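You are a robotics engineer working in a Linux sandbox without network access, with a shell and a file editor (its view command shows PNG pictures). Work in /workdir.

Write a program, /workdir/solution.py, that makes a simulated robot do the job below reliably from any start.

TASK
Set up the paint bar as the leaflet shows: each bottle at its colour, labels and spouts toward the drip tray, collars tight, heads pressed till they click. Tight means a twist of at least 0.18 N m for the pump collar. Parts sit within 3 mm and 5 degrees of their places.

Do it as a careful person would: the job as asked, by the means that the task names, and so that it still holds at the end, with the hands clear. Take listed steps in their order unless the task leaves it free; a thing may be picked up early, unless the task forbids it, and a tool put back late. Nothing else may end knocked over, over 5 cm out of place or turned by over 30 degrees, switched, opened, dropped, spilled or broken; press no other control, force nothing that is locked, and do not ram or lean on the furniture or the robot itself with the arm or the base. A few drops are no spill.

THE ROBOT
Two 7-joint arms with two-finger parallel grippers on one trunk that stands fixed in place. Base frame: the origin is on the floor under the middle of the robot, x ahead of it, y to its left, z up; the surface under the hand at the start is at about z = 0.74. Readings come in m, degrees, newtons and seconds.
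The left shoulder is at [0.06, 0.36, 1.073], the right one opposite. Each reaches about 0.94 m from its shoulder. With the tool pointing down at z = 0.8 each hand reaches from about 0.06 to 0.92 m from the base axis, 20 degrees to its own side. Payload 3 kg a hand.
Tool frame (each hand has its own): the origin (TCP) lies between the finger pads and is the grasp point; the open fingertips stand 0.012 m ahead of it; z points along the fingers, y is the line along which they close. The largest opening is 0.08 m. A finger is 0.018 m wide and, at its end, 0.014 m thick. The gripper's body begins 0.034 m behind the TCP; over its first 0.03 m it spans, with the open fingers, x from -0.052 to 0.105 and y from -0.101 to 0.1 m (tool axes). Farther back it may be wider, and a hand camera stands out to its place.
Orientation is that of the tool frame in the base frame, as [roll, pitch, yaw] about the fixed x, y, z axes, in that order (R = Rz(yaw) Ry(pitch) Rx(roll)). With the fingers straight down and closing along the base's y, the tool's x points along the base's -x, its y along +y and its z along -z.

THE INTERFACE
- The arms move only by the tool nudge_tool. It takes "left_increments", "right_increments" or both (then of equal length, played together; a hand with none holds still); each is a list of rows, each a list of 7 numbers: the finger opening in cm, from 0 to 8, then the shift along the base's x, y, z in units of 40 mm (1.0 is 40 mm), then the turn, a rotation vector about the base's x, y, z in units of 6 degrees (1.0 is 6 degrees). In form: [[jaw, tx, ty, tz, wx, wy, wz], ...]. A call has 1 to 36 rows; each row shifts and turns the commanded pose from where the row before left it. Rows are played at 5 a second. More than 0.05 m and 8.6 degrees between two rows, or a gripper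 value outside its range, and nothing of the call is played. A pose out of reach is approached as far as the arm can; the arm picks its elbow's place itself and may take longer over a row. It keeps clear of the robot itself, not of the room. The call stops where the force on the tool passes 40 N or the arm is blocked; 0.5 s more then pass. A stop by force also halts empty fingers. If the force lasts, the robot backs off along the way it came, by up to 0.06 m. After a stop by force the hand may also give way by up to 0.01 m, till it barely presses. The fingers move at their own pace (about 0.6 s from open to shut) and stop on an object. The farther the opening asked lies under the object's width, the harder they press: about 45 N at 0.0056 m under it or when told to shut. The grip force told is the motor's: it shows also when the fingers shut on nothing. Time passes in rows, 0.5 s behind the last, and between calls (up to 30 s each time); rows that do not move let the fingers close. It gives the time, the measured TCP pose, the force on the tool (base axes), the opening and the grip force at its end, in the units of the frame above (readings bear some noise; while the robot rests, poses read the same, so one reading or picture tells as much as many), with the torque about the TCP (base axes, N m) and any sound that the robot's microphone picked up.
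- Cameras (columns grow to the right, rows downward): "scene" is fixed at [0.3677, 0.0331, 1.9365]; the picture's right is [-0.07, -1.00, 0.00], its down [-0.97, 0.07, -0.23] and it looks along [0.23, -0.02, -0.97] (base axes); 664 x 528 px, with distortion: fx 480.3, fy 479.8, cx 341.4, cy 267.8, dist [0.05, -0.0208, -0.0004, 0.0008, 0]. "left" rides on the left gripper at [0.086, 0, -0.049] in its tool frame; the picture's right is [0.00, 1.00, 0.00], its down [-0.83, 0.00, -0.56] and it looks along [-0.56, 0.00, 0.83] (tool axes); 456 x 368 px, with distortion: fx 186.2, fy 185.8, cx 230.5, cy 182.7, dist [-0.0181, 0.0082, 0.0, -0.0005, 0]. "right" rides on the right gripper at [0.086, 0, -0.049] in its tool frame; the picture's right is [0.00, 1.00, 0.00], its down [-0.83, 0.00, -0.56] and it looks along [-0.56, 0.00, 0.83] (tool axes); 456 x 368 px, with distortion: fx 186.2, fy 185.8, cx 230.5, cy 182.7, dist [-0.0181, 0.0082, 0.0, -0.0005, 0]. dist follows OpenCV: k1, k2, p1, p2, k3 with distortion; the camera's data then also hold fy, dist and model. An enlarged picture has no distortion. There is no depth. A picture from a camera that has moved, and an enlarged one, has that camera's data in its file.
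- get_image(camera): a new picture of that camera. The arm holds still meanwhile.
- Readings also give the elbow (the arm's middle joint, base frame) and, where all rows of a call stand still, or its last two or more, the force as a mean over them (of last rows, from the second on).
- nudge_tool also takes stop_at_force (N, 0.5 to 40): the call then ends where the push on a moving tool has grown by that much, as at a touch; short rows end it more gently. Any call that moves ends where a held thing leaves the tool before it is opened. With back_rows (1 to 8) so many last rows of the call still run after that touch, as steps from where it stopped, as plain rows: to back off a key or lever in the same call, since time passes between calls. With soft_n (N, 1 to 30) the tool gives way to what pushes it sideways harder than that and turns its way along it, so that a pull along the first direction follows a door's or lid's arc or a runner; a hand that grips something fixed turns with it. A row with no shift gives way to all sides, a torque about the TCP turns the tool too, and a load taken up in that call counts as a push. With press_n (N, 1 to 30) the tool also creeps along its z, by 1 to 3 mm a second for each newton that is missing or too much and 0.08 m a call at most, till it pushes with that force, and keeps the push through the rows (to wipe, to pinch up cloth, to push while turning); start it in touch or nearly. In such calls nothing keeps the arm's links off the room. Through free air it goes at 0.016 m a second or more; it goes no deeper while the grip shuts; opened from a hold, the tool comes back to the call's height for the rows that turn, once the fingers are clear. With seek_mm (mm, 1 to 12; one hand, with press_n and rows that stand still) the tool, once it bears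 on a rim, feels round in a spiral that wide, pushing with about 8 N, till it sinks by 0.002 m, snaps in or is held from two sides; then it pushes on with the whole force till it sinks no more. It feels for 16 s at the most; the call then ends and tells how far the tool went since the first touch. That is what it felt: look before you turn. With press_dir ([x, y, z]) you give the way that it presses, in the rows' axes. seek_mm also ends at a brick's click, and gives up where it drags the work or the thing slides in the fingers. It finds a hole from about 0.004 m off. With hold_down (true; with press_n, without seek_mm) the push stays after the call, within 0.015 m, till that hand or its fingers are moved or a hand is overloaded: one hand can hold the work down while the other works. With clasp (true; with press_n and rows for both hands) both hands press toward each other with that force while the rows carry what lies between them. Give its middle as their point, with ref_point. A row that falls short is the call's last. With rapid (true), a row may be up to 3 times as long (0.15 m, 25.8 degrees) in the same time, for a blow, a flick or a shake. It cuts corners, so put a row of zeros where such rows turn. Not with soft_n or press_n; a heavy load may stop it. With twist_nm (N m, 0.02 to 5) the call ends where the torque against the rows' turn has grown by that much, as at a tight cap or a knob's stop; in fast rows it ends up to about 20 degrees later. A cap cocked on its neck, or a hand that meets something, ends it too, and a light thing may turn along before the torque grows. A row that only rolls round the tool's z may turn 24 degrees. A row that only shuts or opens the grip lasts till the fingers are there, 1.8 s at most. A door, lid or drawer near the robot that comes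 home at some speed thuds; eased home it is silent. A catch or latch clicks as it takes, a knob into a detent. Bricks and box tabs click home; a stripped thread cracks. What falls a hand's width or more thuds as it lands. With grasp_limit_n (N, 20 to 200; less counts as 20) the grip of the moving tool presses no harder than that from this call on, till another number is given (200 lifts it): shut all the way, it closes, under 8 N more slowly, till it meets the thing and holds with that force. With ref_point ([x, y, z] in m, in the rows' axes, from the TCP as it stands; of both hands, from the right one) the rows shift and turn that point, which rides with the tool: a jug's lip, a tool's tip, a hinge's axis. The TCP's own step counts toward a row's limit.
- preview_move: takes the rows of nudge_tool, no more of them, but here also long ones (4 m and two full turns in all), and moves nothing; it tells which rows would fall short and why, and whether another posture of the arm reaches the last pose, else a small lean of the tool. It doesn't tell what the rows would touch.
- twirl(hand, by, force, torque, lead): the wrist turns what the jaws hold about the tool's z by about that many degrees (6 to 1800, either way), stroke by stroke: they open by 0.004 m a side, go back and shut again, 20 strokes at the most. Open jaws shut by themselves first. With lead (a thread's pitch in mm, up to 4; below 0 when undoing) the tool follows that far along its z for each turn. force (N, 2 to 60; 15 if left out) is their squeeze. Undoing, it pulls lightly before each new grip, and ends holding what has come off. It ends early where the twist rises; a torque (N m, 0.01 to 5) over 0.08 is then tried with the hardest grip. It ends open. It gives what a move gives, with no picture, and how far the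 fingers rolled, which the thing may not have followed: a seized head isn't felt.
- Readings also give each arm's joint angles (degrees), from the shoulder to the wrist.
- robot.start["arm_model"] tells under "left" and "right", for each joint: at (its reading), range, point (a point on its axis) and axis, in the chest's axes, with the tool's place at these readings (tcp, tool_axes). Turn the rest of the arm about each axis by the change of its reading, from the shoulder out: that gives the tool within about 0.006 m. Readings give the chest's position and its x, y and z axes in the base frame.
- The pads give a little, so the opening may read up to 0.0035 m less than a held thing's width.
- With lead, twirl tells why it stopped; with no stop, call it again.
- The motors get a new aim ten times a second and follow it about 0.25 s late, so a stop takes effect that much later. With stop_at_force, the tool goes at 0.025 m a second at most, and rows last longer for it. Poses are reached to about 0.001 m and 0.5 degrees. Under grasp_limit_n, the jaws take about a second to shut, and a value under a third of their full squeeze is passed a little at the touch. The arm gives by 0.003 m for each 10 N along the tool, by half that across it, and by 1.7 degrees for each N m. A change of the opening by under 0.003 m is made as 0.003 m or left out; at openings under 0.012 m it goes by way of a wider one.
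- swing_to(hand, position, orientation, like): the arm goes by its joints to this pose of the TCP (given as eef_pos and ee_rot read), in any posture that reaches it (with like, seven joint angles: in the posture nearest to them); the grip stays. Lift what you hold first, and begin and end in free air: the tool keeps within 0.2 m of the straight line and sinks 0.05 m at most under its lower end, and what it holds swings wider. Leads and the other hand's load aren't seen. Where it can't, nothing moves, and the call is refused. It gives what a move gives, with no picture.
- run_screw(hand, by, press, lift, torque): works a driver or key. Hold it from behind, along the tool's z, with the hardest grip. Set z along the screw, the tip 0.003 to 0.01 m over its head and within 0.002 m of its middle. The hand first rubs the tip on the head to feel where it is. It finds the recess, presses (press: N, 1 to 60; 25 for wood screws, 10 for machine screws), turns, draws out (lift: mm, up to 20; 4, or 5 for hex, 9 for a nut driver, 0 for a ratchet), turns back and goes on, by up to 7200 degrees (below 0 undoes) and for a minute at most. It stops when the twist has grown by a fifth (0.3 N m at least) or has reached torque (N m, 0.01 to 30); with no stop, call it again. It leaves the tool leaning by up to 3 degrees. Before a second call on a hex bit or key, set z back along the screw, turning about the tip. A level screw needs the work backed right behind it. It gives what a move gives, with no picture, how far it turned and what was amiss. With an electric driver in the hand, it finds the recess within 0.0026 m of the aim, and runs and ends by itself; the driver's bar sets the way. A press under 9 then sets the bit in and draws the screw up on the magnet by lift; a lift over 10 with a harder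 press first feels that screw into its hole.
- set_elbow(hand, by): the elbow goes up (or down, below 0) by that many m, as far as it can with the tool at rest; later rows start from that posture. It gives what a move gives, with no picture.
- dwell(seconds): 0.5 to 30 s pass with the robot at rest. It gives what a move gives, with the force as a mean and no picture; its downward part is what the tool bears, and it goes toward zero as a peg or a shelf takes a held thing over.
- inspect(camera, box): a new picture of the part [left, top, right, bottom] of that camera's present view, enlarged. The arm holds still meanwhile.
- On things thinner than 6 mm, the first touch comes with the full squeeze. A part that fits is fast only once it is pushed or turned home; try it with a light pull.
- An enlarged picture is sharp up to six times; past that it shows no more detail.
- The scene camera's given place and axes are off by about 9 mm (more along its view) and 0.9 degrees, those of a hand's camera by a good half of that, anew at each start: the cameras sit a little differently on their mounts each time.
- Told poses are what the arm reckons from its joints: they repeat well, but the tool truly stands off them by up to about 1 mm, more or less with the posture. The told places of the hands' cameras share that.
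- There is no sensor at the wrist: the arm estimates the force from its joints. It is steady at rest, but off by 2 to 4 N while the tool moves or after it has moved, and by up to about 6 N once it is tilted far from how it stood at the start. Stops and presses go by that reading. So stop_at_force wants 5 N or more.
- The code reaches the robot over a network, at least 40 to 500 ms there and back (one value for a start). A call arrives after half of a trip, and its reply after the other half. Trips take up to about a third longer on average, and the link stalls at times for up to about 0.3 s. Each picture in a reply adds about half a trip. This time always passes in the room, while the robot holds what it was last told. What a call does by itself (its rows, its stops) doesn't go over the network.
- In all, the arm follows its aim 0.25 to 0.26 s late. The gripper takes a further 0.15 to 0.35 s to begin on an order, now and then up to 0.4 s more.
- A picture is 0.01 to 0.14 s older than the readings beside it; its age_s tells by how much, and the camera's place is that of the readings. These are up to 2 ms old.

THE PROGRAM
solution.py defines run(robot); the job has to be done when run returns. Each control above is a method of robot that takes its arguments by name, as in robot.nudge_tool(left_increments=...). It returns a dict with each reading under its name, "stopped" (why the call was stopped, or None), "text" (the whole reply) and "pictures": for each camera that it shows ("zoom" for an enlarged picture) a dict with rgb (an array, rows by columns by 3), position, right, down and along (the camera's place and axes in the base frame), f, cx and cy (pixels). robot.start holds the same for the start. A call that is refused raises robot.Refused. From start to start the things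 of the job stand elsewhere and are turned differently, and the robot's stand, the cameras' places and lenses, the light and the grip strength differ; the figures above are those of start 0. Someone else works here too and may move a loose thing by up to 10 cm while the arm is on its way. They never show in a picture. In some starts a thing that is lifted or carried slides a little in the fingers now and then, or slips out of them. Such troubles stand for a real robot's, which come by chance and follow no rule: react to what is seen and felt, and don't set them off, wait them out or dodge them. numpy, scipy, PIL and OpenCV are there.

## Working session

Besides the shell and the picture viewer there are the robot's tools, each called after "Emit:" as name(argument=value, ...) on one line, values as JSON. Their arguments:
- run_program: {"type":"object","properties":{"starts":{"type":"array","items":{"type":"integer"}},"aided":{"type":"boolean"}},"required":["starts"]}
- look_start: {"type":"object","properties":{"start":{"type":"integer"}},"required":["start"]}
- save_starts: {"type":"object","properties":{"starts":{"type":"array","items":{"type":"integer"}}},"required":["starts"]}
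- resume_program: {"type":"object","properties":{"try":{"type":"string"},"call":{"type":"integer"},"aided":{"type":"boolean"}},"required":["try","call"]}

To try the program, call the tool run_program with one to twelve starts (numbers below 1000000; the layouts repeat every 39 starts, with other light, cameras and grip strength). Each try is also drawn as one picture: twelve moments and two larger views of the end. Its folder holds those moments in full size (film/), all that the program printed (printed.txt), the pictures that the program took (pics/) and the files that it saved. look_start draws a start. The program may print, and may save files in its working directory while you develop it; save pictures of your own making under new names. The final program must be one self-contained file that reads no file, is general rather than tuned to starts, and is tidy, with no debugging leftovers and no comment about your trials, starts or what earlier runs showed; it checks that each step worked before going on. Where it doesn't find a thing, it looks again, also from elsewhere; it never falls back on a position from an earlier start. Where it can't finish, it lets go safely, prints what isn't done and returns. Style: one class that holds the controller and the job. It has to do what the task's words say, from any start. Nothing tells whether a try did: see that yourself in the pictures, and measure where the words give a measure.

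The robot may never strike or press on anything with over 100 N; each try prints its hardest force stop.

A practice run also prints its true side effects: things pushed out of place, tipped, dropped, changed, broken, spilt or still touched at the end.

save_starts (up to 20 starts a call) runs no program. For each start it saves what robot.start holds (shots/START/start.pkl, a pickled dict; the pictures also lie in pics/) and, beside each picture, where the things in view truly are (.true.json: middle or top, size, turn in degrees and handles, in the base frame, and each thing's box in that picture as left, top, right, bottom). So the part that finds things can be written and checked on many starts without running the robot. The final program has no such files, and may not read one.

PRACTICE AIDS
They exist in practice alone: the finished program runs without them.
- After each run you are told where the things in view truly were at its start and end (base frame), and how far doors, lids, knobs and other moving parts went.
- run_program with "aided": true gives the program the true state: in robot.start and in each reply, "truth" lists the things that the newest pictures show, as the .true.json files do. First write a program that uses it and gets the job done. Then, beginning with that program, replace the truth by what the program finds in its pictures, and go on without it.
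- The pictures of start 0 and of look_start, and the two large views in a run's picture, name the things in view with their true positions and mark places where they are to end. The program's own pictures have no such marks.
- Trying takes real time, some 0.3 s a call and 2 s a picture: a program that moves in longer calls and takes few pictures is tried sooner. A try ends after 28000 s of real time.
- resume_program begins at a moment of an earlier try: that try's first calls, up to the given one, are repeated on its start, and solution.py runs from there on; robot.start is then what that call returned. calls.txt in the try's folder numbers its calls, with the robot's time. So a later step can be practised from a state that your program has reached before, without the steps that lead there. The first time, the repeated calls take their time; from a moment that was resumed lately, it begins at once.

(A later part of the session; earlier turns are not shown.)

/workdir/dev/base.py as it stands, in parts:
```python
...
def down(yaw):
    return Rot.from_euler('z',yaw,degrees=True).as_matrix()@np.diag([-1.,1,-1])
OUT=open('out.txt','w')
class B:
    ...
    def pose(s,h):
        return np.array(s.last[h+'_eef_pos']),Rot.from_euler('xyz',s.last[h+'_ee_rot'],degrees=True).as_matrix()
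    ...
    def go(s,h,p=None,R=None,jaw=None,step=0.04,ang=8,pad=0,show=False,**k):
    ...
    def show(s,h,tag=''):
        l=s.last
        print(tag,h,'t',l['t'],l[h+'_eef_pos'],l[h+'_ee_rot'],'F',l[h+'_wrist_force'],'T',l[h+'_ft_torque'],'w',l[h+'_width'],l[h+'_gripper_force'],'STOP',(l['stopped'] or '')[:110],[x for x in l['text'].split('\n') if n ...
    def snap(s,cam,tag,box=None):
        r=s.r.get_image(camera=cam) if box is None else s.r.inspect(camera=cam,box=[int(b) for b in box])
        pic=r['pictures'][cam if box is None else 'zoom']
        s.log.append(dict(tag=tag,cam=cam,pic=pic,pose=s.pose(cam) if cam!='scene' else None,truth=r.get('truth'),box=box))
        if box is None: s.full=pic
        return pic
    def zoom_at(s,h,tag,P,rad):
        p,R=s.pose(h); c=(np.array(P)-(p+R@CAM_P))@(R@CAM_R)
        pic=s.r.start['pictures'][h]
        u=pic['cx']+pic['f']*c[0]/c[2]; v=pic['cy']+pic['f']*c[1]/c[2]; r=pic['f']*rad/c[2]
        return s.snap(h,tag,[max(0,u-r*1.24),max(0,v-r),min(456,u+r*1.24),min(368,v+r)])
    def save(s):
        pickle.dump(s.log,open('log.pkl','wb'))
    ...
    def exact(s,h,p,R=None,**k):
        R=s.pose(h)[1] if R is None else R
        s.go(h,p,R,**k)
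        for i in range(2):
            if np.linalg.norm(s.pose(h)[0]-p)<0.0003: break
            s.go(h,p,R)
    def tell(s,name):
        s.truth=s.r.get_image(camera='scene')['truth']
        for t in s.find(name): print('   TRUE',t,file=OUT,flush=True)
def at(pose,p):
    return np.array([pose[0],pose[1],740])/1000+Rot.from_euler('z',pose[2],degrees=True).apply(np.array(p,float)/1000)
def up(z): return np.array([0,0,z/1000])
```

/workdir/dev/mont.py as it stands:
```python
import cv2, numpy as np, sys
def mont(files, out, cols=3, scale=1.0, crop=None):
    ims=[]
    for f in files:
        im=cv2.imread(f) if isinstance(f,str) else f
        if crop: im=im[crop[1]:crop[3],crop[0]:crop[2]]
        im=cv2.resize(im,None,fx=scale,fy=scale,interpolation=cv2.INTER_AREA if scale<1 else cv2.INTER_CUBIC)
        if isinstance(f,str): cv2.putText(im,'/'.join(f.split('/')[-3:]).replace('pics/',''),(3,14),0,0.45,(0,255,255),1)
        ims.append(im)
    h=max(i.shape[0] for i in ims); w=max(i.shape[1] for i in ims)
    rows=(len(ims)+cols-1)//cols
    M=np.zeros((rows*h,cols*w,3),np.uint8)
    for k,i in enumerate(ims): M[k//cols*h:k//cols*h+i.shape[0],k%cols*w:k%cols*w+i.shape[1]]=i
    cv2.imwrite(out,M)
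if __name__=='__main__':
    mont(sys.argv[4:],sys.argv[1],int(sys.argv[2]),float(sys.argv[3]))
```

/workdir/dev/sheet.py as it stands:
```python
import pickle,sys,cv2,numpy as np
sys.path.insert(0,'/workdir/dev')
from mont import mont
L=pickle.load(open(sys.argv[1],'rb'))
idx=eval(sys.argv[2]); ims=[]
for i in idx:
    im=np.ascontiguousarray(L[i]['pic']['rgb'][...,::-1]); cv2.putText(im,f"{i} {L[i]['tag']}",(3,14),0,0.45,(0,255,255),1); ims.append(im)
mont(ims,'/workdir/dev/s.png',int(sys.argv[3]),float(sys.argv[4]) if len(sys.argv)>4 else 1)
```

```bash
cd /workdir; cut -c1-260 runs/006_start0/out.txt; python3 dev/sheet.py runs/006_start0/log.pkl "range(12)" 4 0.9
```

```text
 left t 8.2 [0.7885, 0.3891, 0.7597] [179.8, 0.0, 172.4] F [-1.8, -0.7, 3.4] T [0.02, -0.07, 0.05] w 0.0198 0.1 STOP  []
 left t 10.2 [0.7884, 0.3887, 0.7597] [179.8, 0.0, 172.4] F [-1.6, -0.5, 3.9] T [0.01, -0.09, 0.03] w 0.0022 45.2 STOP  []
 left t 13.1 [0.7875, 0.388, 0.9099] [-179.9, 0.0, 172.4] F [-0.8, -0.1, 1.8] T [0.13, 0.0, -0.05] w 0.0022 45.0 STOP  []
   TRUE {'name': 'drip tray', 'centre': [0.773, 0.283, 0.898], 'size': [0.216, 0.052, 0.016], 'yaw': 82.0, 'tilt': 0, 'foot_top_z': [0.89, 0.907]}
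 left t 17.6 [0.7882, 0.0206, 0.7887] [179.9, 0.1, 164.1] F [-1.7, 0.1, 0.8] T [-0.01, -0.04, -0.05] w 0.0022 45.0 STOP  []
 left t 21.2 [0.7877, 0.022, 0.7766] [-179.9, 0.1, 164.1] F [-1.3, 0.0, 1.6] T [0.03, -0.05, -0.03] w 0.0022 44.7 STOP  []
   TRUE {'name': 'drip tray', 'centre': [0.758, -0.08, 0.764], 'size': [0.216, 0.052, 0.016], 'yaw': 74.0, 'tilt': 0, 'foot_top_z': [0.756, 0.773]}
 left t 23.1 [0.7876, 0.022, 0.7766] [180.0, 0.1, 164.1] F [-1.4, 0.0, 1.9] T [0.02, -0.07, -0.03] w 0.0152 0.1 STOP  []
   TRUE {'name': 'drip tray', 'centre': [0.759, -0.08, 0.761], 'size': [0.216, 0.052, 0.016], 'yaw': 74.0, 'tilt': 7, 'foot_top_z': [0.75, 0.772]}
 left t 32.8 [0.6423, 0.2172, 0.7797] [-179.8, -0.5, -177.8] F [0.8, 0.6, 1.9] T [-0.17, 0.19, 0.07] w 0.0201 0.1 STOP stopped in row 5 (left hand): the force on the tool changed by as much as was asked; the commanded pose now li []
 left t 35.5 [0.6419, 0.2172, 0.7799] [-179.8, -0.3, -177.8] F [0.5, 0.3, 3.3] T [-0.11, 0.4, 0.06] w 0.0 33.5 STOP  []
 left t 37.8 [0.643, 0.2183, 0.9149] [-180.0, -0.1, -177.8] F [-0.6, 1.3, 1.2] T [-0.19, 0.0, 0.2] w 0.0 33.1 STOP  []
   TRUE {'name': 'steel grate', 'centre': [0.643, 0.182, 0.752], 'size': [0.206, 0.042, 0.025], 'yaw': -88.0, 'tilt': 0, 'foot_top_z': [0.74, 0.765]}
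 left t 42.0 [0.7638, -0.0351, 0.8871] [-179.9, 0.1, 164.8] F [-0.3, 0.0, 2.1] T [0.02, 0.05, 0.06] w 0.0 33.6 STOP  []
 left t 46.6 [0.7621, -0.0372, 0.8404] [-179.9, 0.0, 164.4] F [-0.8, 0.7, 1.9] T [-0.09, -0.04, 0.02] w 0.0 33.1 STOP  []
   TRUE {'name': 'steel grate', 'centre': [0.643, 0.182, 0.752], 'size': [0.206, 0.042, 0.025], 'yaw': -88.0, 'tilt': 0, 'foot_top_z': [0.74, 0.765]}
 left t 48.5 [0.7621, -0.0372, 0.8405] [-179.9, 0.0, 164.4] F [-0.7, 0.6, 1.8] T [-0.08, -0.04, 0.02] w 0.0149 0.1 STOP  []
   TRUE {'name': 'steel grate', 'centre': [0.643, 0.182, 0.752], 'size': [0.206, 0.042, 0.025], 'yaw': -88.0, 'tilt': 0, 'foot_top_z': [0.74, 0.765]}
 left t 57.0 [0.5367, 0.2095, 0.8448] [-179.9, 0.1, 170.2] F [-0.9, 0.2, 3.0] T [0.04, -0.05, 0.07] w 0.0499 0.0 STOP  []
 left t 59.2 [0.5367, 0.2096, 0.8448] [-179.9, 0.1, 170.2] F [-0.6, 0.1, 3.1] T [0.06, -0.04, 0.09] w 0.0 33.7 STOP  []
 left t 61.7 [0.5357, 0.2088, 0.9749] [-179.9, -0.1, 169.7] F [-0.9, -0.3, 1.6] T [0.14, -0.02, 0.15] w 0.0 34.5 STOP  []
   TRUE {'name': 'square yellow paint bottle', 'centre': [0.504, 0.207, 0.796], 'size': [0.048, 0.048, 0.112], 'yaw': 22.0, 'tilt': 0, 'foot_top_z': [0.74, 0.852]}
 left t 65.8 [0.6731, -0.1327, 0.8938] [179.9, 0.0, 169.2] F [-0.6, 0.5, 1.0] T [-0.05, 0.03, 0.07] w 0.0 35.1 STOP  []
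 left t 71.5 [0.6729, -0.134, 0.8433] [-179.8, -0.1, 169.4] F [-0.1, 1.3, 2.1] T [-0.05, 0.15, 0.14] w 0.0 34.1 STOP  []
   TRUE {'name': 'square yellow paint bottle', 'centre': [0.504, 0.207, 0.796], 'size': [0.048, 0.048, 0.112], 'yaw': 22.0, 'tilt': 0, 'foot_top_z': [0.74, 0.852]}
 left t 73.6 [0.673, -0.134, 0.8434] [-179.8, -0.1, 169.4] F [-0.2, 1.0, 2.2] T [-0.01, 0.13, 0.13] w 0.04 0.1 STOP  []
   TRUE {'name': 'square yellow paint bottle', 'centre': [0.504, 0.207, 0.796], 'size': [0.048, 0.048, 0.112], 'yaw': 22.0, 'tilt': 0, 'foot_top_z': [0.74, 0.852]}
 right t 86.9 [0.8413, -0.3611, 0.8532] [-180.0, 0.0, -179.9] F [0.2, -1.2, 2.0] T [0.01, -0.13, -0.08] w 0.0347 0.1 STOP  []
 right t 89.1 [0.8413, -0.3611, 0.853] [-180.0, 0.0, -179.9] F [0.2, -1.2, 1.9] T [0.02, -0.11, -0.08] w 0.013 45.5 STOP  []
 right t 91.9 [0.8413, -0.3612, 0.9535] [-180.0, 0.0, -179.9] F [-1.1, -0.2, 0.6] T [0.04, -0.2, -0.11] w 0.013 45.0 STOP  []
 right t 96.0 [0.6745, -0.1319, 0.9743] [179.9, 0.2, 180.0] F [-1.0, -0.8, 0.5] T [0.18, -0.2, 0.08] w 0.013 44.8 STOP  []
 right t 103.8 [0.6744, -0.1311, 0.8656] [179.9, 0.1, -179.5] F [-0.4, -0.2, 2.0] T [0.05, -0.21, 0.01] w 0.013 44.5 STOP  []
   TRUE {'name': 'pump barrel', 'centre': [0.83, -0.291, 0.813], 'size': [0.025, 0.025, 0.125], 'yaw': -81.0, 'tilt': 0, 'foot_top_z': [0.751, 0.876]}
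   TRUE {'name': 'pump barrel', 'centre': [0.673, -0.131, 0.826], 'size': [0.025, 0.025, 0.125], 'yaw': -81.0, 'tilt': 0, 'foot_top_z': [0.764, 0.889]}
   TRUE {'name': 'pump barrel', 'centre': [0.85, -0.43, 0.813], 'size': [0.025, 0.025, 0.125], 'yaw': -81.0, 'tilt': 0, 'foot_top_z': [0.751, 0.876]}
 right t 105.7 [0.6745, -0.1311, 0.8657] [179.8, -0.4, -179.5] F [0.2, -0.4, 1.7] T [0.14, -0.13, 0.02] w 0.0301 0.0 STOP  []
   TRUE {'name': 'pump barrel', 'centre': [0.83, -0.291, 0.813], 'size': [0.025, 0.025, 0.125], 'yaw': -81.0, 'tilt': 0, 'foot_top_z': [0.751, 0.876]}
   TRUE {'name': 'pump barrel', 'centre': [0.608, -0.103, 0.769], 'size': [0.025, 0.025, 0.125], 'yaw': -131.0, 'tilt': 114, 'foot_top_z': [0.73, 0.807]}
   TRUE {'name': 'pump barrel', 'centre': [0.85, -0.43, 0.813], 'size': [0.025, 0.025, 0.125], 'yaw': -81.0, 'tilt': 0, 'foot_top_z': [0.751, 0.876]}
 right t 113.4 [0.4411, -0.1197, 0.7582] [-180.0, -0.2, -180.0] F [-0.3, -0.1, 1.4] T [0.1, -0.08, 0.01] w 0.0601 0.0 STOP  []
 right t 115.4 [0.4412, -0.1196, 0.7584] [-180.0, -0.1, -180.0] F [-0.2, 0.0, 1.2] T [0.09, -0.11, 0.01] w 0.0332 45.3 STOP  []
 right t 117.2 [0.4416, -0.1201, 0.9596] [179.8, 0.0, 179.9] F [0.3, -0.5, -0.1] T [0.05, -0.02, -0.07] w 0.0332 44.9 STOP  []
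 right t 119.9 [0.6733, -0.1314, 0.9296] [-179.9, 0.2, -180.0] F [-0.2, -1.0, 0.7] T [0.18, -0.01, 0.03] w 0.0332 45.1 STOP  []
```

View /workdir/dev/s.png

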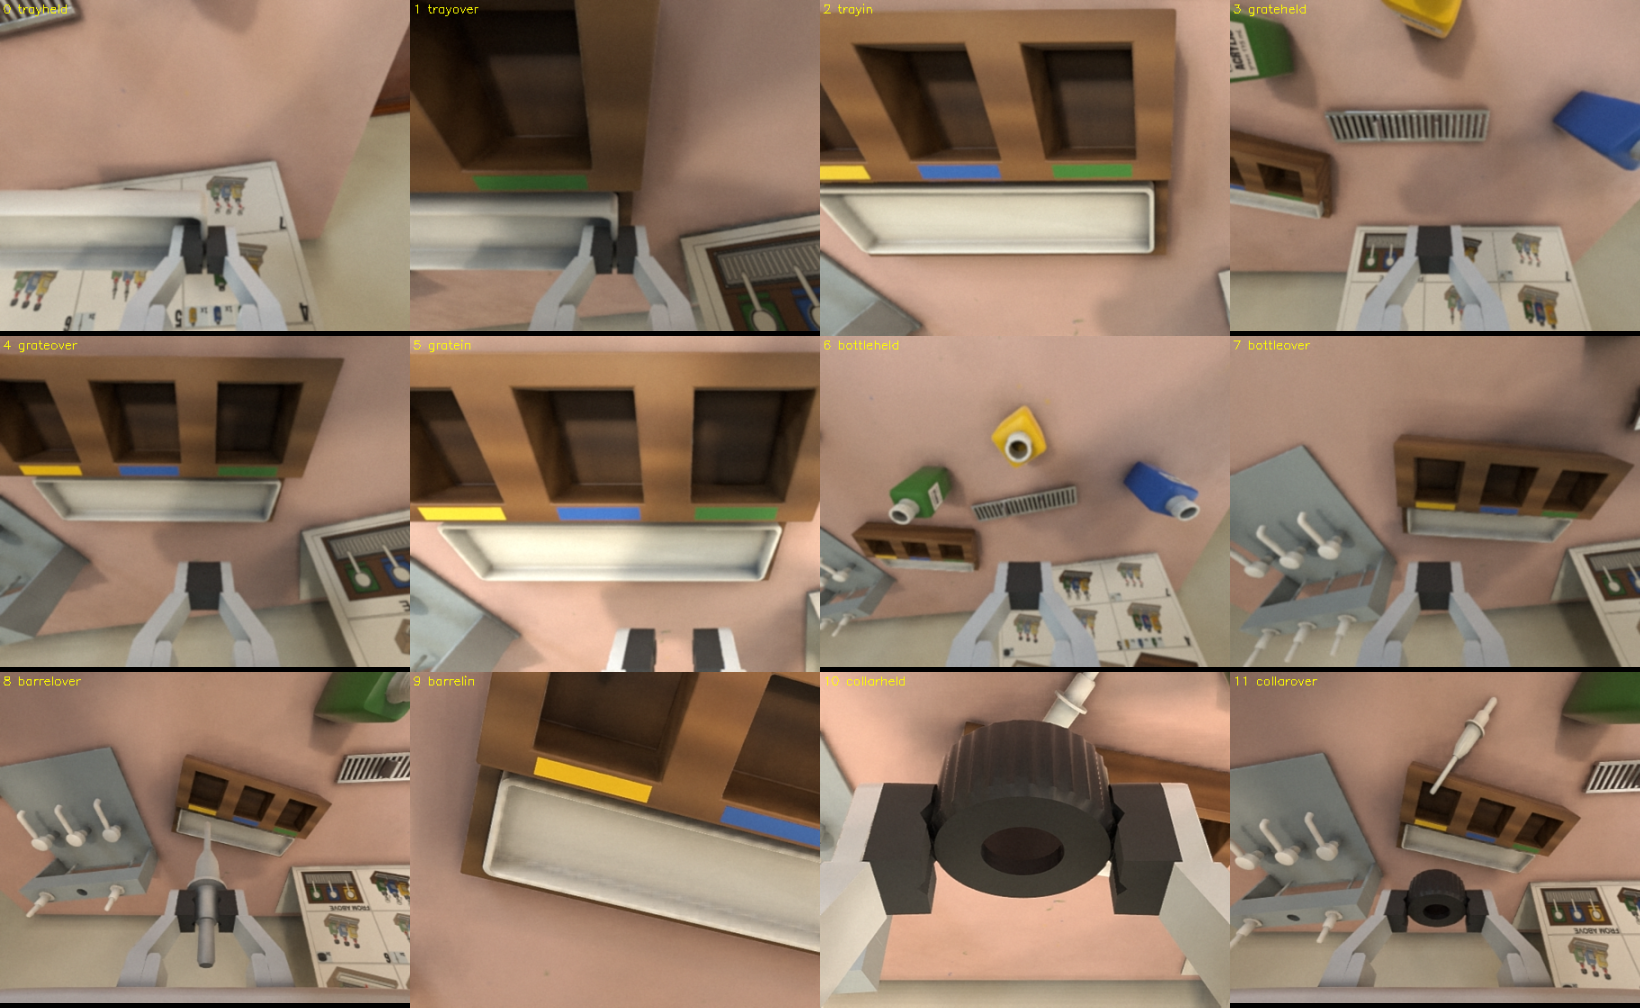

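```bash
cd /workdir; cat dev/base.py > solution.py; cat >> solution.py <<'E'
def run(robot):
    b=B(robot); h='left'
    b.go('right',[0.45,-0.5,1.05],down(0))
    S=(726.1,-72.0,74.0); ye=(535.7,209.07,74.45)
    g=at(ye,[0,0,104]); R=down(-10)
    b.go(h,g+up(100),R,jaw=5); b.exact(h,g+up(30),R); b.go(h,g,R,step=.005,stop_at_force=6,show=True); b.go(h,jaw=0,pad=4,show=True)
    b.go(h,g+up(20),R,step=.005); b.go(h,g+up(130),R,show=True); b.snap(h,'bottleheld'); b.tell('yellow')
    p=at(S,[-74,34.2,104]); R=down(-10+S[2]-ye[2])
    b.go(h,p+up(130),R); b.exact(h,p+up(50),R,show=True); b.snap(h,'bottleover')
    b.go(h,p,R,step=.003,stop_at_force=6,show=True); b.tell('yellow'); b.go(h,jaw=4,pad=3,show=True); b.go(h,p+up(130),R); b.tell('yellow')
    b.go('left',[0.45,0.5,1.05],down(0))
    h='right'; S=(727.1,-69.9,74.17)
    g=at((841.4,-360.6,0),[0,0,113]); R=down(0)
    b.go(h,g+up(100),R,jaw=3.5); b.exact(h,g+up(40),R); b.go(h,g,R,step=.005,stop_at_force=6,show=True); b.go(h,jaw=0,pad=4,show=True)
    b.go(h,g+up(100),R,step=.01,show=True)
    p=at(S,[-74,34.2,135])
    b.go(h,g+up(160),R); b.go(h,p+up(130),R); b.exact(h,p+up(100),R,show=True); b.snap(h,'barrelover')
    b.go(h,p-up(10),R,step=.004,stop_at_force=6,show=True); b.tell('barrel'); b.go(h,jaw=3,pad=3,show=True); b.go(h,p+up(100),R); b.tell('barrel')
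    b.zoom_at(h,'barrelin',p,.04)
    g=at((441.5,-119.84,0),[0,0,19]); 
    b.go(h,g+up(220),R,jaw=6); b.exact(h,g+up(30),R); b.go(h,g,R,step=.005,stop_at_force=6,show=True); b.go(h,jaw=0,pad=4,show=True)
    b.go(h,g+up(200),R,show=True); b.zoom_at(h,'collarheld',g+up(195),.03)
    b.go(h,p+up(80),R); b.exact(h,p+up(55),R,show=True); b.snap(h,'collarover')
    for k in range(25):
        b.go(h,b.pose(h)[0]-up(3 if k>12 else 3.5),R,step=.002,stop_at_force=6,show=True)
        if b.last['stopped']: break
    b.tell('collar'); b.zoom_at(h,'collaron',b.pose(h)[0]-up(10),.04)
    b.save()
E
```

```text
(no output)
```

Emit:
run_program(starts=[0], aided=true)

```text
start 0: the program ran to its end; ended at 89 s after 70 calls; force stops 0; side effects: pb collar0 is still touched; picture: runs/007_start0/film.png
truly, at the start (base frame, m): paint bar stand middle [0.725, -0.07, 0.761], turned 74.0 degrees; square yellow paint bottle middle [0.535, 0.211, 0.796], turned 75.0 degrees; pump barrel middle [0.83, -0.291, 0.813], turned -81.0 degrees; square blue paint bottle middle [0.622, 0.402, 0.796], turned -117.0 degrees; pump barrel middle [0.84, -0.361, 0.813], turned -81.0 degrees; square green paint bottle middle [0.559, 0.039, 0.796], turned 166.0 degrees; pump barrel middle [0.85, -0.43, 0.813], turned -81.0 degrees; drip tray middle [0.774, 0.284, 0.748], turned 82.0 degrees; steel grate middle [0.643, 0.182, 0.752], turned -88.0 degrees; pump collar middle [0.44, -0.121, 0.748], turned -161.0 degrees; pump head middle [0.725, -0.307, 0.774], turned -81.0 degrees; pump collar middle [0.432, -0.33, 0.748], turned 13.0 degrees; pump head middle [0.736, -0.376, 0.774], turned -81.0 degrees; pump collar middle [0.67, -0.508, 0.753], turned -158.0 degrees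; pump head middle [0.746, -0.446, 0.774], turned -81.0 degrees; drying board middle [0.749, -0.374, 0.788], turned -81.0 degrees
truly, at the end (base frame, m): paint bar stand middle [0.725, -0.07, 0.761], turned 74.0 degrees; square yellow paint bottle middle [0.672, -0.132, 0.808], turned 74.0 degrees; pump barrel middle [0.83, -0.291, 0.813], turned -81.0 degrees; square blue paint bottle middle [0.622, 0.402, 0.796], turned -117.0 degrees; pump barrel middle [0.672, -0.132, 0.842], turned -83.0 degrees; square green paint bottle middle [0.559, 0.039, 0.796], turned 166.0 degrees; pump barrel middle [0.85, -0.43, 0.813], turned -81.0 degrees; drip tray middle [0.774, 0.284, 0.748], turned 82.0 degrees; steel grate middle [0.643, 0.182, 0.752], turned -88.0 degrees; pump collar middle [0.672, -0.132, 0.868], turned -162.0 degrees; pump head middle [0.725, -0.307, 0.774], turned -81.0 degrees; pump collar middle [0.432, -0.33, 0.748], turned 13.0 degrees; pump head middle [0.736, -0.376, 0.774], turned -81.0 degrees; pump collar middle [0.67, -0.508, 0.753], turned -158.0 degrees; pump head middle [0.746, -0.446, 0.774], turned -81.0 degrees; drying board middle [0.749, -0.374, 0.788], turned -81.0 degrees
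```

```bash
cd /workdir; cut -c1-200 runs/007_start0/out.txt | grep -v "0.813\]\|0.748\]"; tail -3 runs/007_start0/calls.txt; python3 dev/sheet.py runs/007_start0/log.pkl "range(7)" 4 0.9
```

```text
 left t 5.5 [0.5355, 0.2092, 0.8442] [179.7, -0.2, 169.8] F [0.0, -1.1, 2.9] T [0.15, 0.08, -0.02] w 0.0499 0.0 STOP  []
 left t 7.5 [0.5355, 0.2095, 0.8441] [-179.8, -0.1, 170.3] F [0.0, 0.0, 2.0] T [0.0, -0.01, 0.03] w 0.026 45.0 STOP  []
 left t 10.0 [0.5358, 0.2097, 0.974] [179.7, -0.1, 169.8] F [-1.8, -0.3, -0.4] T [-0.01, -0.15, 0.0] w 0.026 45.0 STOP  []
   TRUE {'name': 'square yellow paint bottle', 'centre': [0.535, 0.21, 0.926], 'size': [0.048, 0.048, 0.112], 'yaw': 74.0, 'tilt': 1, 'foot_top_z': [0.87, 0.982]}
 left t 14.1 [0.6729, -0.1344, 0.8945] [-179.9, -0.1, 169.8] F [-0.8, 0.2, 0.3] T [-0.02, -0.11, 0.0] w 0.026 44.5 STOP  []
 left t 19.4 [0.6726, -0.1336, 0.8566] [-180.0, 0.3, 169.7] F [-1.3, 0.4, 0.3] T [0.02, -0.06, 0.06] w 0.026 44.6 STOP stopped in row 15 (left hand): the force on the tool changed by as much as was as
   TRUE {'name': 'square yellow paint bottle', 'centre': [0.672, -0.133, 0.808], 'size': [0.048, 0.048, 0.112], 'yaw': 74.0, 'tilt': 1, 'foot_top_z': [0.752, 0.865]}
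 left t 21.1 [0.6727, -0.1336, 0.8566] [-180.0, 0.3, 169.7] F [-1.3, 0.4, 2.4] T [0.04, -0.06, 0.04] w 0.04 0.2 STOP  []
   TRUE {'name': 'square yellow paint bottle', 'centre': [0.673, -0.133, 0.808], 'size': [0.048, 0.048, 0.112], 'yaw': 74.0, 'tilt': 0, 'foot_top_z': [0.752, 0.864]}
 right t 35.5 [0.8416, -0.3609, 0.8528] [-179.9, 0.3, 180.0] F [-0.2, -0.7, 1.7] T [0.18, -0.09, 0.0] w 0.0357 0.1 STOP  []
 right t 37.7 [0.8411, -0.3608, 0.8523] [-179.9, 0.3, 180.0] F [0.0, -0.8, 1.1] T [0.09, -0.09, -0.01] w 0.013 45.1 STOP  []
 right t 40.5 [0.8412, -0.3611, 0.9538] [-180.0, -0.2, 180.0] F [0.1, -0.8, 0.8] T [0.1, -0.04, 0.03] w 0.013 45.0 STOP  []
 right t 44.4 [0.674, -0.1312, 0.9762] [179.9, 0.2, -180.0] F [-0.3, -0.2, 1.0] T [0.13, -0.16, 0.04] w 0.013 44.5 STOP  []
 right t 51.9 [0.6738, -0.1313, 0.8803] [-180.0, 0.0, -180.0] F [0.5, -0.1, 2.8] T [0.06, 0.02, 0.04] w 0.013 45.0 STOP stopped in row 26 (right hand): the force on the tool changed by as much as was 
   TRUE {'name': 'pump barrel', 'centre': [0.673, -0.131, 0.841], 'size': [0.025, 0.025, 0.125], 'yaw': -81.0, 'tilt': 0, 'foot_top_z': [0.779, 0.904]}
 right t 53.8 [0.6739, -0.1312, 0.8803] [-180.0, 0.0, -180.0] F [0.6, 0.1, 2.7] T [0.08, 0.02, 0.04] w 0.0301 0.1 STOP  []
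   TRUE {'name': 'pump barrel', 'centre': [0.673, -0.131, 0.841], 'size': [0.025, 0.025, 0.125], 'yaw': -81.0, 'tilt': 0, 'foot_top_z': [0.779, 0.904]}
 right t 62.1 [0.4418, -0.1194, 0.7587] [-179.7, 0.1, -180.0] F [0.3, 0.0, 0.7] T [-0.11, -0.04, 0.03] w 0.0601 0.2 STOP  []
 right t 64.1 [0.4417, -0.1196, 0.7589] [-179.7, 0.1, -180.0] F [0.1, -0.1, 0.6] T [-0.08, 0.0, 0.0] w 0.0332 44.6 STOP  []
 right t 66.6 [0.4416, -0.1196, 0.9588] [179.9, -0.3, 180.0] F [-0.8, -0.2, 1.0] T [0.03, -0.2, -0.09] w 0.0332 44.8 STOP  []
 right t 69.4 [0.6739, -0.1316, 0.9309] [179.9, 0.3, 180.0] F [-1.0, 0.1, 0.4] T [-0.02, -0.17, 0.03] w 0.0332 44.9 STOP  []
 right t 71.5 [0.6739, -0.1321, 0.9271] [179.9, 0.3, -180.0] F [0.3, -0.9, 1.4] T [0.1, 0.02, -0.01] w 0.0332 44.6 STOP  []
 right t 72.7 [0.674, -0.1321, 0.923] [-179.8, -0.1, -180.0] F [0.2, -0.2, 1.7] T [0.03, -0.09, 0.04] w 0.0332 44.8 STOP  []
 right t 74.4 [0.6731, -0.132, 0.9205] [-179.8, -0.1, -180.0] F [0.0, -0.4, 1.2] T [0.21, 0.0, 0.0] w 0.0332 45.2 STOP  []
 right t 75.4 [0.6729, -0.1321, 0.9166] [179.7, -0.1, -180.0] F [-0.1, -0.2, 0.5] T [0.07, -0.14, 0.01] w 0.0332 45.0 STOP  []
 right t 76.4 [0.6736, -0.1325, 0.9138] [-179.9, 0.3, 179.9] F [-0.1, -1.1, 0.7] T [0.07, -0.1, 0.01] w 0.0332 45.0 STOP  []
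 right t 77.3 [0.6734, -0.1321, 0.9098] [180.0, -0.2, -180.0] F [0.3, 0.4, 1.8] T [-0.06, -0.05, -0.03] w 0.0332 44.6 STOP  []
 right t 78.3 [0.6735, -0.132, 0.9067] [180.0, 0.3, 179.9] F [-0.6, 0.4, 2.1] T [-0.09, -0.13, -0.06] w 0.0332 45.1 STOP  []
 right t 79.3 [0.6736, -0.1319, 0.9032] [180.0, -0.2, -180.0] F [-1.6, 0.2, 1.8] T [0.01, -0.23, -0.01] w 0.0332 44.8 STOP  []
 right t 80.3 [0.6734, -0.1319, 0.9003] [180.0, -0.3, -180.0] F [-0.4, 0.0, 2.1] T [0.03, -0.06, -0.01] w 0.0332 44.9 STOP  []
 right t 81.2 [0.6732, -0.1318, 0.8967] [-180.0, 0.2, 180.0] F [-1.0, -0.3, 1.3] T [0.07, -0.35, -0.01] w 0.0332 44.9 STOP  []
 right t 82.2 [0.6736, -0.1315, 0.8935] [-180.0, 0.2, 180.0] F [-0.6, -0.5, 1.9] T [0.13, -0.22, 0.04] w 0.0332 44.5 STOP  []
 right t 83.3 [0.6734, -0.1315, 0.8904] [180.0, -0.1, 180.0] F [-0.6, -0.5, 2.1] T [0.04, -0.16, 0.01] w 0.0332 44.9 STOP  []
 right t 84.3 [0.6735, -0.1315, 0.8865] [180.0, -0.3, -180.0] F [0.1, -1.3, 1.9] T [0.15, -0.17, 0.03] w 0.0332 44.8 STOP  []
 right t 85.3 [0.6734, -0.1317, 0.8835] [-179.9, 0.2, 180.0] F [-0.6, 0.1, 1.7] T [0.01, -0.13, 0.06] w 0.0332 44.6 STOP  []
 right t 86.2 [0.6736, -0.1317, 0.8805] [-180.0, 0.2, 180.0] F [0.5, -0.2, 1.6] T [0.1, -0.13, 0.05] w 0.0332 44.5 STOP  []
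 right t 87.2 [0.6739, -0.1317, 0.8786] [-179.9, 0.2, 180.0] F [1.8, 0.3, 3.7] T [-0.12, 0.05, -0.04] w 0.0332 44.4 STOP  []
 right t 88.5 [0.6732, -0.1318, 0.8784] [-179.9, -0.2, 180.0] F [0.6, -0.2, 2.4] T [0.03, -0.04, 0.07] w 0.0332 44.9 STOP stopped in row 2 (right hand): the force on the tool changed by as much as was
   TRUE {'name': 'pump collar', 'centre': [0.672, -0.132, 0.868], 'size': [0.035, 0.035, 0.017], 'yaw': -162.0, 'tilt': 0, 'foot_top_z': [0.859, 0.877]}
   TRUE {'name': 'pump collar', 'centre': [0.67, -0.508, 0.753], 'size': [0.035, 0.035, 0.017], 'yaw': -158.0, 'tilt': 17, 'foot_top_z': [0.739, 0.768]}
68 88.5 s nudge_tool
69 88.5 s get_image
70 88.7 s inspect
```

View /workdir/dev/s.png

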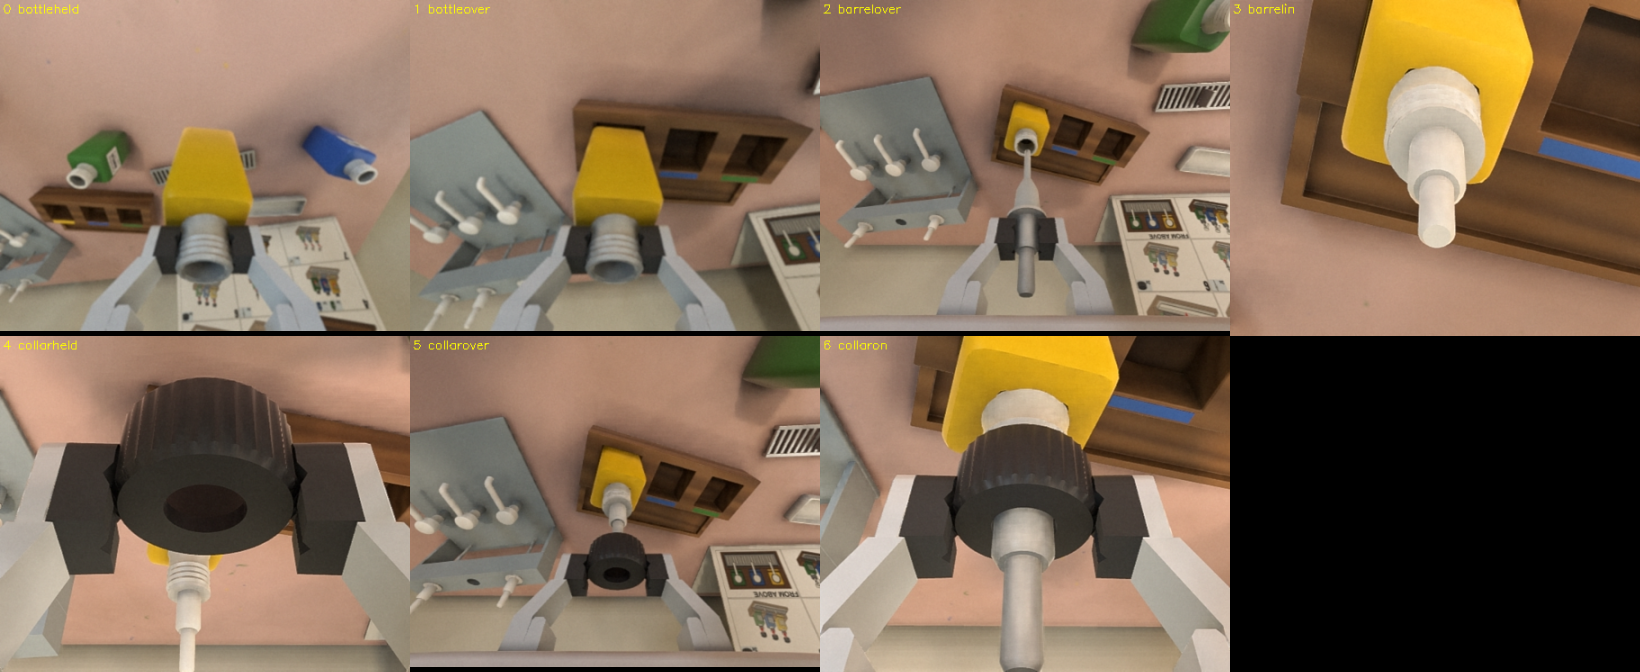

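```bash
cd /workdir; cat dev/base.py > solution.py; cat >> solution.py <<'E'
def run(robot):
    b=B(robot); h='right'; b.jaw[h]=0
    b.last=robot.dwell(seconds=.5); b.show(h)
    for k in range(8):
        b.last=robot.twirl(hand=h,by=180,force=20,torque=0.25,lead=3); b.show(h,'twirl'); print([x for x in b.last['text'].split('\n') if not x.startswith(('left','right_','t:','chest'))],b.last['stopped'],file=OUT)
        b.tell('collar')
        if k==0: print(b.last.keys(),file=OUT)
    b.zoom_at(h,'collaron',b.pose(h)[0]-up(10),.04)
    b.save()
E
```

```text
(no output)
```

Emit:
resume_program(try="runs/007_start0", call=70, aided=true)

```text
start 0: the program crashed; ended at 229 s after 17 calls; force stops 0; side effects: none; picture: runs/008_start0/film.png
truly, at the start (base frame, m): paint bar stand middle [0.725, -0.07, 0.761], turned 74.0 degrees; square yellow paint bottle middle [0.535, 0.211, 0.796], turned 75.0 degrees; pump barrel middle [0.83, -0.291, 0.813], turned -81.0 degrees; square blue paint bottle middle [0.622, 0.402, 0.796], turned -117.0 degrees; pump barrel middle [0.84, -0.361, 0.813], turned -81.0 degrees; square green paint bottle middle [0.559, 0.039, 0.796], turned 166.0 degrees; pump barrel middle [0.85, -0.43, 0.813], turned -81.0 degrees; drip tray middle [0.774, 0.284, 0.748], turned 82.0 degrees; steel grate middle [0.643, 0.182, 0.752], turned -88.0 degrees; pump collar middle [0.44, -0.121, 0.748], turned -161.0 degrees; pump head middle [0.725, -0.307, 0.774], turned -81.0 degrees; pump collar middle [0.432, -0.33, 0.748], turned 13.0 degrees; pump head middle [0.736, -0.376, 0.774], turned -81.0 degrees; pump collar middle [0.67, -0.508, 0.753], turned -158.0 degrees; pump head middle [0.746, -0.446, 0.774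], turned -81.0 degrees; drying board middle [0.749, -0.374, 0.788], turned -81.0 degrees
truly, at the end (base frame, m): paint bar stand middle [0.725, -0.07, 0.761], turned 74.0 degrees; square yellow paint bottle middle [0.672, -0.132, 0.808], turned 76.0 degrees; pump barrel middle [0.83, -0.291, 0.813], turned -81.0 degrees; square blue paint bottle middle [0.622, 0.402, 0.796], turned -117.0 degrees; pump barrel middle [0.673, -0.132, 0.841], turned -83.0 degrees; square green paint bottle middle [0.559, 0.039, 0.796], turned 166.0 degrees; pump barrel middle [0.85, -0.43, 0.813], turned -81.0 degrees; drip tray middle [0.774, 0.284, 0.748], turned 82.0 degrees; steel grate middle [0.643, 0.182, 0.752], turned -88.0 degrees; pump collar middle [0.672, -0.132, 0.86], turned 10.0 degrees; pump head middle [0.725, -0.307, 0.774], turned -81.0 degrees; pump head middle [0.736, -0.376, 0.774], turned -81.0 degrees; pump collar middle [0.67, -0.508, 0.753], turned -158.0 degrees; pump head middle [0.746, -0.446, 0.774], turned -81.0 degrees; drying board middle [0.749, -0.374, 0.788], turned -81.0 degrees
Traceback (most recent call last):
  File "solution.py", line 68, in run
    b.zoom_at(h,'collaron',b.pose(h)[0]-up(10),.04)
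    ~~~~~~~~~^^^^^^^^^^^^^^^^^^^^^^^^^^^^^^^^^^^^^^
  File "solution.py", line 42, in zoom_at
    pic=s.r.start['pictures'][h]
        ~~~~~~~~~~~~~~~~~~~~~^^^
KeyError: 'right'
```

```bash
cd /workdir; cut -c1-600 runs/008*/out.txt | grep -v "0.813\]\|0.748\]\|0.753\]"; tail -3 runs/008*/calls.txt
```

```text
 right t 89.8 [0.6735, -0.1317, 0.8784] [-179.9, -0.2, -180.0] F [0.4, -0.2, 2.0] T [0.01, -0.03, 0.06] w 0.0332 44.8 STOP  []
twirl right t 107.7 [0.6724, -0.1318, 0.8775] [179.7, -0.5, 179.8] F [-1.0, -0.4, 0.6] T [0.04, -0.15, 0.02] w 0.0515 0.1 STOP  ['fingers rolled: 180.0', 'strokes: 3']
['fingers rolled: 180.0', 'strokes: 3'] None
   TRUE {'name': 'pump collar', 'centre': [0.672, -0.132, 0.866], 'size': [0.035, 0.035, 0.017], 'yaw': 17.0, 'tilt': 0, 'foot_top_z': [0.858, 0.875]}
dict_keys(['stopped', 'text', 't', 'left_eef_pos', 'left_ee_rot', 'left_wrist_force', 'left_mean force', 'left_ft_torque', 'left_width', 'left_gripper_force', 'left_joint angles', 'left_elbow', 'right_eef_pos', 'right_ee_rot', 'right_wrist_force', 'right_mean force', 'right_ft_torque', 'right_width', 'right_gripper_force', 'right_joint angles', 'right_elbow', 'chest position', 'chest axes', 'fingers rolled', 'strokes', 'truth', 'pictures'])
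twirl right t 127.1 [0.673, -0.1326, 0.8758] [179.6, -0.5, 179.8] F [-0.9, -0.8, 0.6] T [0.05, -0.23, -0.05] w 0.0515 0.1 STOP  ['fingers rolled: 180.0', 'strokes: 3']
['fingers rolled: 180.0', 'strokes: 3'] None
   TRUE {'name': 'pump collar', 'centre': [0.672, -0.132, 0.865], 'size': [0.035, 0.035, 0.017], 'yaw': -164.0, 'tilt': 0, 'foot_top_z': [0.856, 0.873]}
twirl right t 146.3 [0.674, -0.1329, 0.8748] [179.2, -0.5, 179.7] F [-1.2, 1.2, 1.0] T [-0.18, -0.18, -0.04] w 0.0515 0.0 STOP  ['fingers rolled: 180.0', 'strokes: 3']
['fingers rolled: 180.0', 'strokes: 3'] None
   TRUE {'name': 'pump collar', 'centre': [0.672, -0.133, 0.863], 'size': [0.035, 0.035, 0.017], 'yaw': 16.0, 'tilt': 0, 'foot_top_z': [0.855, 0.872]}
twirl right t 165.5 [0.6735, -0.1327, 0.874] [179.2, -0.3, 179.3] F [0.1, -1.2, 1.3] T [0.09, -0.06, 0.04] w 0.0515 0.0 STOP  ['fingers rolled: 180.0', 'strokes: 3']
['fingers rolled: 180.0', 'strokes: 3'] None
   TRUE {'name': 'pump collar', 'centre': [0.672, -0.133, 0.862], 'size': [0.035, 0.035, 0.017], 'yaw': -165.0, 'tilt': 0, 'foot_top_z': [0.853, 0.87]}
twirl right t 184.8 [0.6736, -0.1335, 0.8733] [178.9, -0.3, 179.7] F [-0.4, -1.4, 0.1] T [0.14, -0.1, 0.07] w 0.0515 0.1 STOP  ['fingers rolled: 180.0', 'strokes: 3']
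['fingers rolled: 180.0', 'strokes: 3'] None
   TRUE {'name': 'pump collar', 'centre': [0.673, -0.133, 0.86], 'size': [0.035, 0.035, 0.017], 'yaw': 16.0, 'tilt': 0, 'foot_top_z': [0.852, 0.869]}
twirl right t 198.7 [0.6737, -0.1332, 0.8733] [179.1, -0.6, 171.9] F [0.1, -0.9, 1.3] T [0.17, -0.16, 0.02] w 0.0515 0.0 STOP the twist at the wrist rose to the torque asked for ['fingers rolled: 2.0', 'strokes: 2']
['fingers rolled: 2.0', 'strokes: 2', 'stopped: the twist at the wrist rose to the torque asked for'] the twist at the wrist rose to the torque asked for
   TRUE {'name': 'pump collar', 'centre': [0.672, -0.133, 0.86], 'size': [0.035, 0.035, 0.017], 'yaw': 13.0, 'tilt': 0, 'foot_top_z': [0.852, 0.869]}
twirl right t 214.3 [0.674, -0.133, 0.8732] [179.5, -1.0, 144.1] F [-0.7, 0.2, 0.6] T [-0.14, -0.13, -0.09] w 0.0512 0.1 STOP the twist at the wrist rose to the torque asked for ['fingers rolled: 23.0', 'strokes: 2']
['fingers rolled: 23.0', 'strokes: 2', 'stopped: the twist at the wrist rose to the torque asked for'] the twist at the wrist rose to the torque asked for
   TRUE {'name': 'pump collar', 'centre': [0.672, -0.132, 0.86], 'size': [0.035, 0.035, 0.017], 'yaw': 10.0, 'tilt': 0, 'foot_top_z': [0.852, 0.869]}
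twirl right t 228.4 [0.6739, -0.1333, 0.8733] [179.6, -1.0, 131.7] F [0.6, 0.3, 1.5] T [-0.11, -0.02, 0.01] w 0.0512 0.0 STOP the twist at the wrist rose to the torque asked for ['fingers rolled: 3.0', 'strokes: 2']
['fingers rolled: 3.0', 'strokes: 2', 'stopped: the twist at the wrist rose to the torque asked for'] the twist at the wrist rose to the torque asked for
   TRUE {'name': 'pump collar', 'centre': [0.672, -0.132, 0.86], 'size': [0.035, 0.035, 0.017], 'yaw': 10.0, 'tilt': 0, 'foot_top_z': [0.852, 0.869]}
85 214.4 s get_image
86 228.4 s twirl
87 228.7 s get_image
```

```bash
cd /workdir; sed -i "s/pic=s.r.start\['pictures'\]\[h\]/pic=s.r.start['pictures'].get(h,dict(cx=230.5,cy=182.7,f=186.2))/" dev/base.py; sed -n 78,83p runs/008_start0/calls.txt; cat dev/base.py > solution.py; cat >> solution.py <<'E'
def run(robot):
    b=B(robot); h='right'; b.jaw[h]=5
    b.exact(h,np.array([0.6735,-0.1322,0.8725]),down(40),show=True)
    b.go(h,jaw=0,pad=4,show=True)
    for k in range(22):
        b.last=robot.nudge_tool(right_increments=[[0,0,0,0,0,0,-2/6]]+[[0]*7]*2); b.show(h)
        if k%4==3: b.tell('collar'); b.tell('yellow');b.tell('stand')
    b.save()
E
```

```text
78 165.5 s twirl
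79 165.6 s get_image
80 184.8 s twirl
81 184.9 s get_image
82 198.7 s twirl
83 198.8 s get_image
```

Emit:
resume_program(try="runs/008_start0", call=81, aided=true)

```text
start 0: the program ran to its end; ended at 217 s after 40 calls; force stops 0; side effects: pb collar0 is still touched; picture: runs/009_start0/film.png
truly, at the start (base frame, m): paint bar stand middle [0.725, -0.07, 0.761], turned 74.0 degrees; square yellow paint bottle middle [0.535, 0.211, 0.796], turned 75.0 degrees; pump barrel middle [0.83, -0.291, 0.813], turned -81.0 degrees; square blue paint bottle middle [0.622, 0.402, 0.796], turned -117.0 degrees; pump barrel middle [0.84, -0.361, 0.813], turned -81.0 degrees; square green paint bottle middle [0.559, 0.039, 0.796], turned 166.0 degrees; pump barrel middle [0.85, -0.43, 0.813], turned -81.0 degrees; drip tray middle [0.774, 0.284, 0.748], turned 82.0 degrees; steel grate middle [0.643, 0.182, 0.752], turned -88.0 degrees; pump collar middle [0.44, -0.121, 0.748], turned -161.0 degrees; pump head middle [0.725, -0.307, 0.774], turned -81.0 degrees; pump collar middle [0.432, -0.33, 0.748], turned 13.0 degrees; pump head middle [0.736, -0.376, 0.774], turned -81.0 degrees; pump collar middle [0.67, -0.508, 0.753], turned -158.0 degrees; pump head middle [0.746, -0.446, 0.774], turned -81.0 degrees; drying board middle [0.749, -0.374, 0.788], turned -81.0 degrees
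truly, at the end (base frame, m): paint bar stand middle [0.725, -0.071, 0.761], turned 73.0 degrees; square yellow paint bottle middle [0.671, -0.132, 0.808], turned 71.0 degrees; pump barrel middle [0.83, -0.291, 0.813], turned -81.0 degrees; square blue paint bottle middle [0.622, 0.402, 0.796], turned -117.0 degrees; pump barrel middle [0.672, -0.132, 0.841], turned -91.0 degrees; square green paint bottle middle [0.559, 0.039, 0.796], turned 166.0 degrees; pump barrel middle [0.85, -0.43, 0.813], turned -81.0 degrees; drip tray middle [0.774, 0.284, 0.748], turned 82.0 degrees; steel grate middle [0.643, 0.182, 0.752], turned -88.0 degrees; pump collar middle [0.671, -0.132, 0.86], turned -3.0 degrees; pump head middle [0.725, -0.307, 0.774], turned -81.0 degrees; pump head middle [0.736, -0.376, 0.774], turned -81.0 degrees; pump collar middle [0.67, -0.508, 0.753], turned -158.0 degrees; pump head middle [0.746, -0.446, 0.774], turned -81.0 degrees; drying board middle [0.749, -0.374, 0.788], turned -81.0 degrees
```

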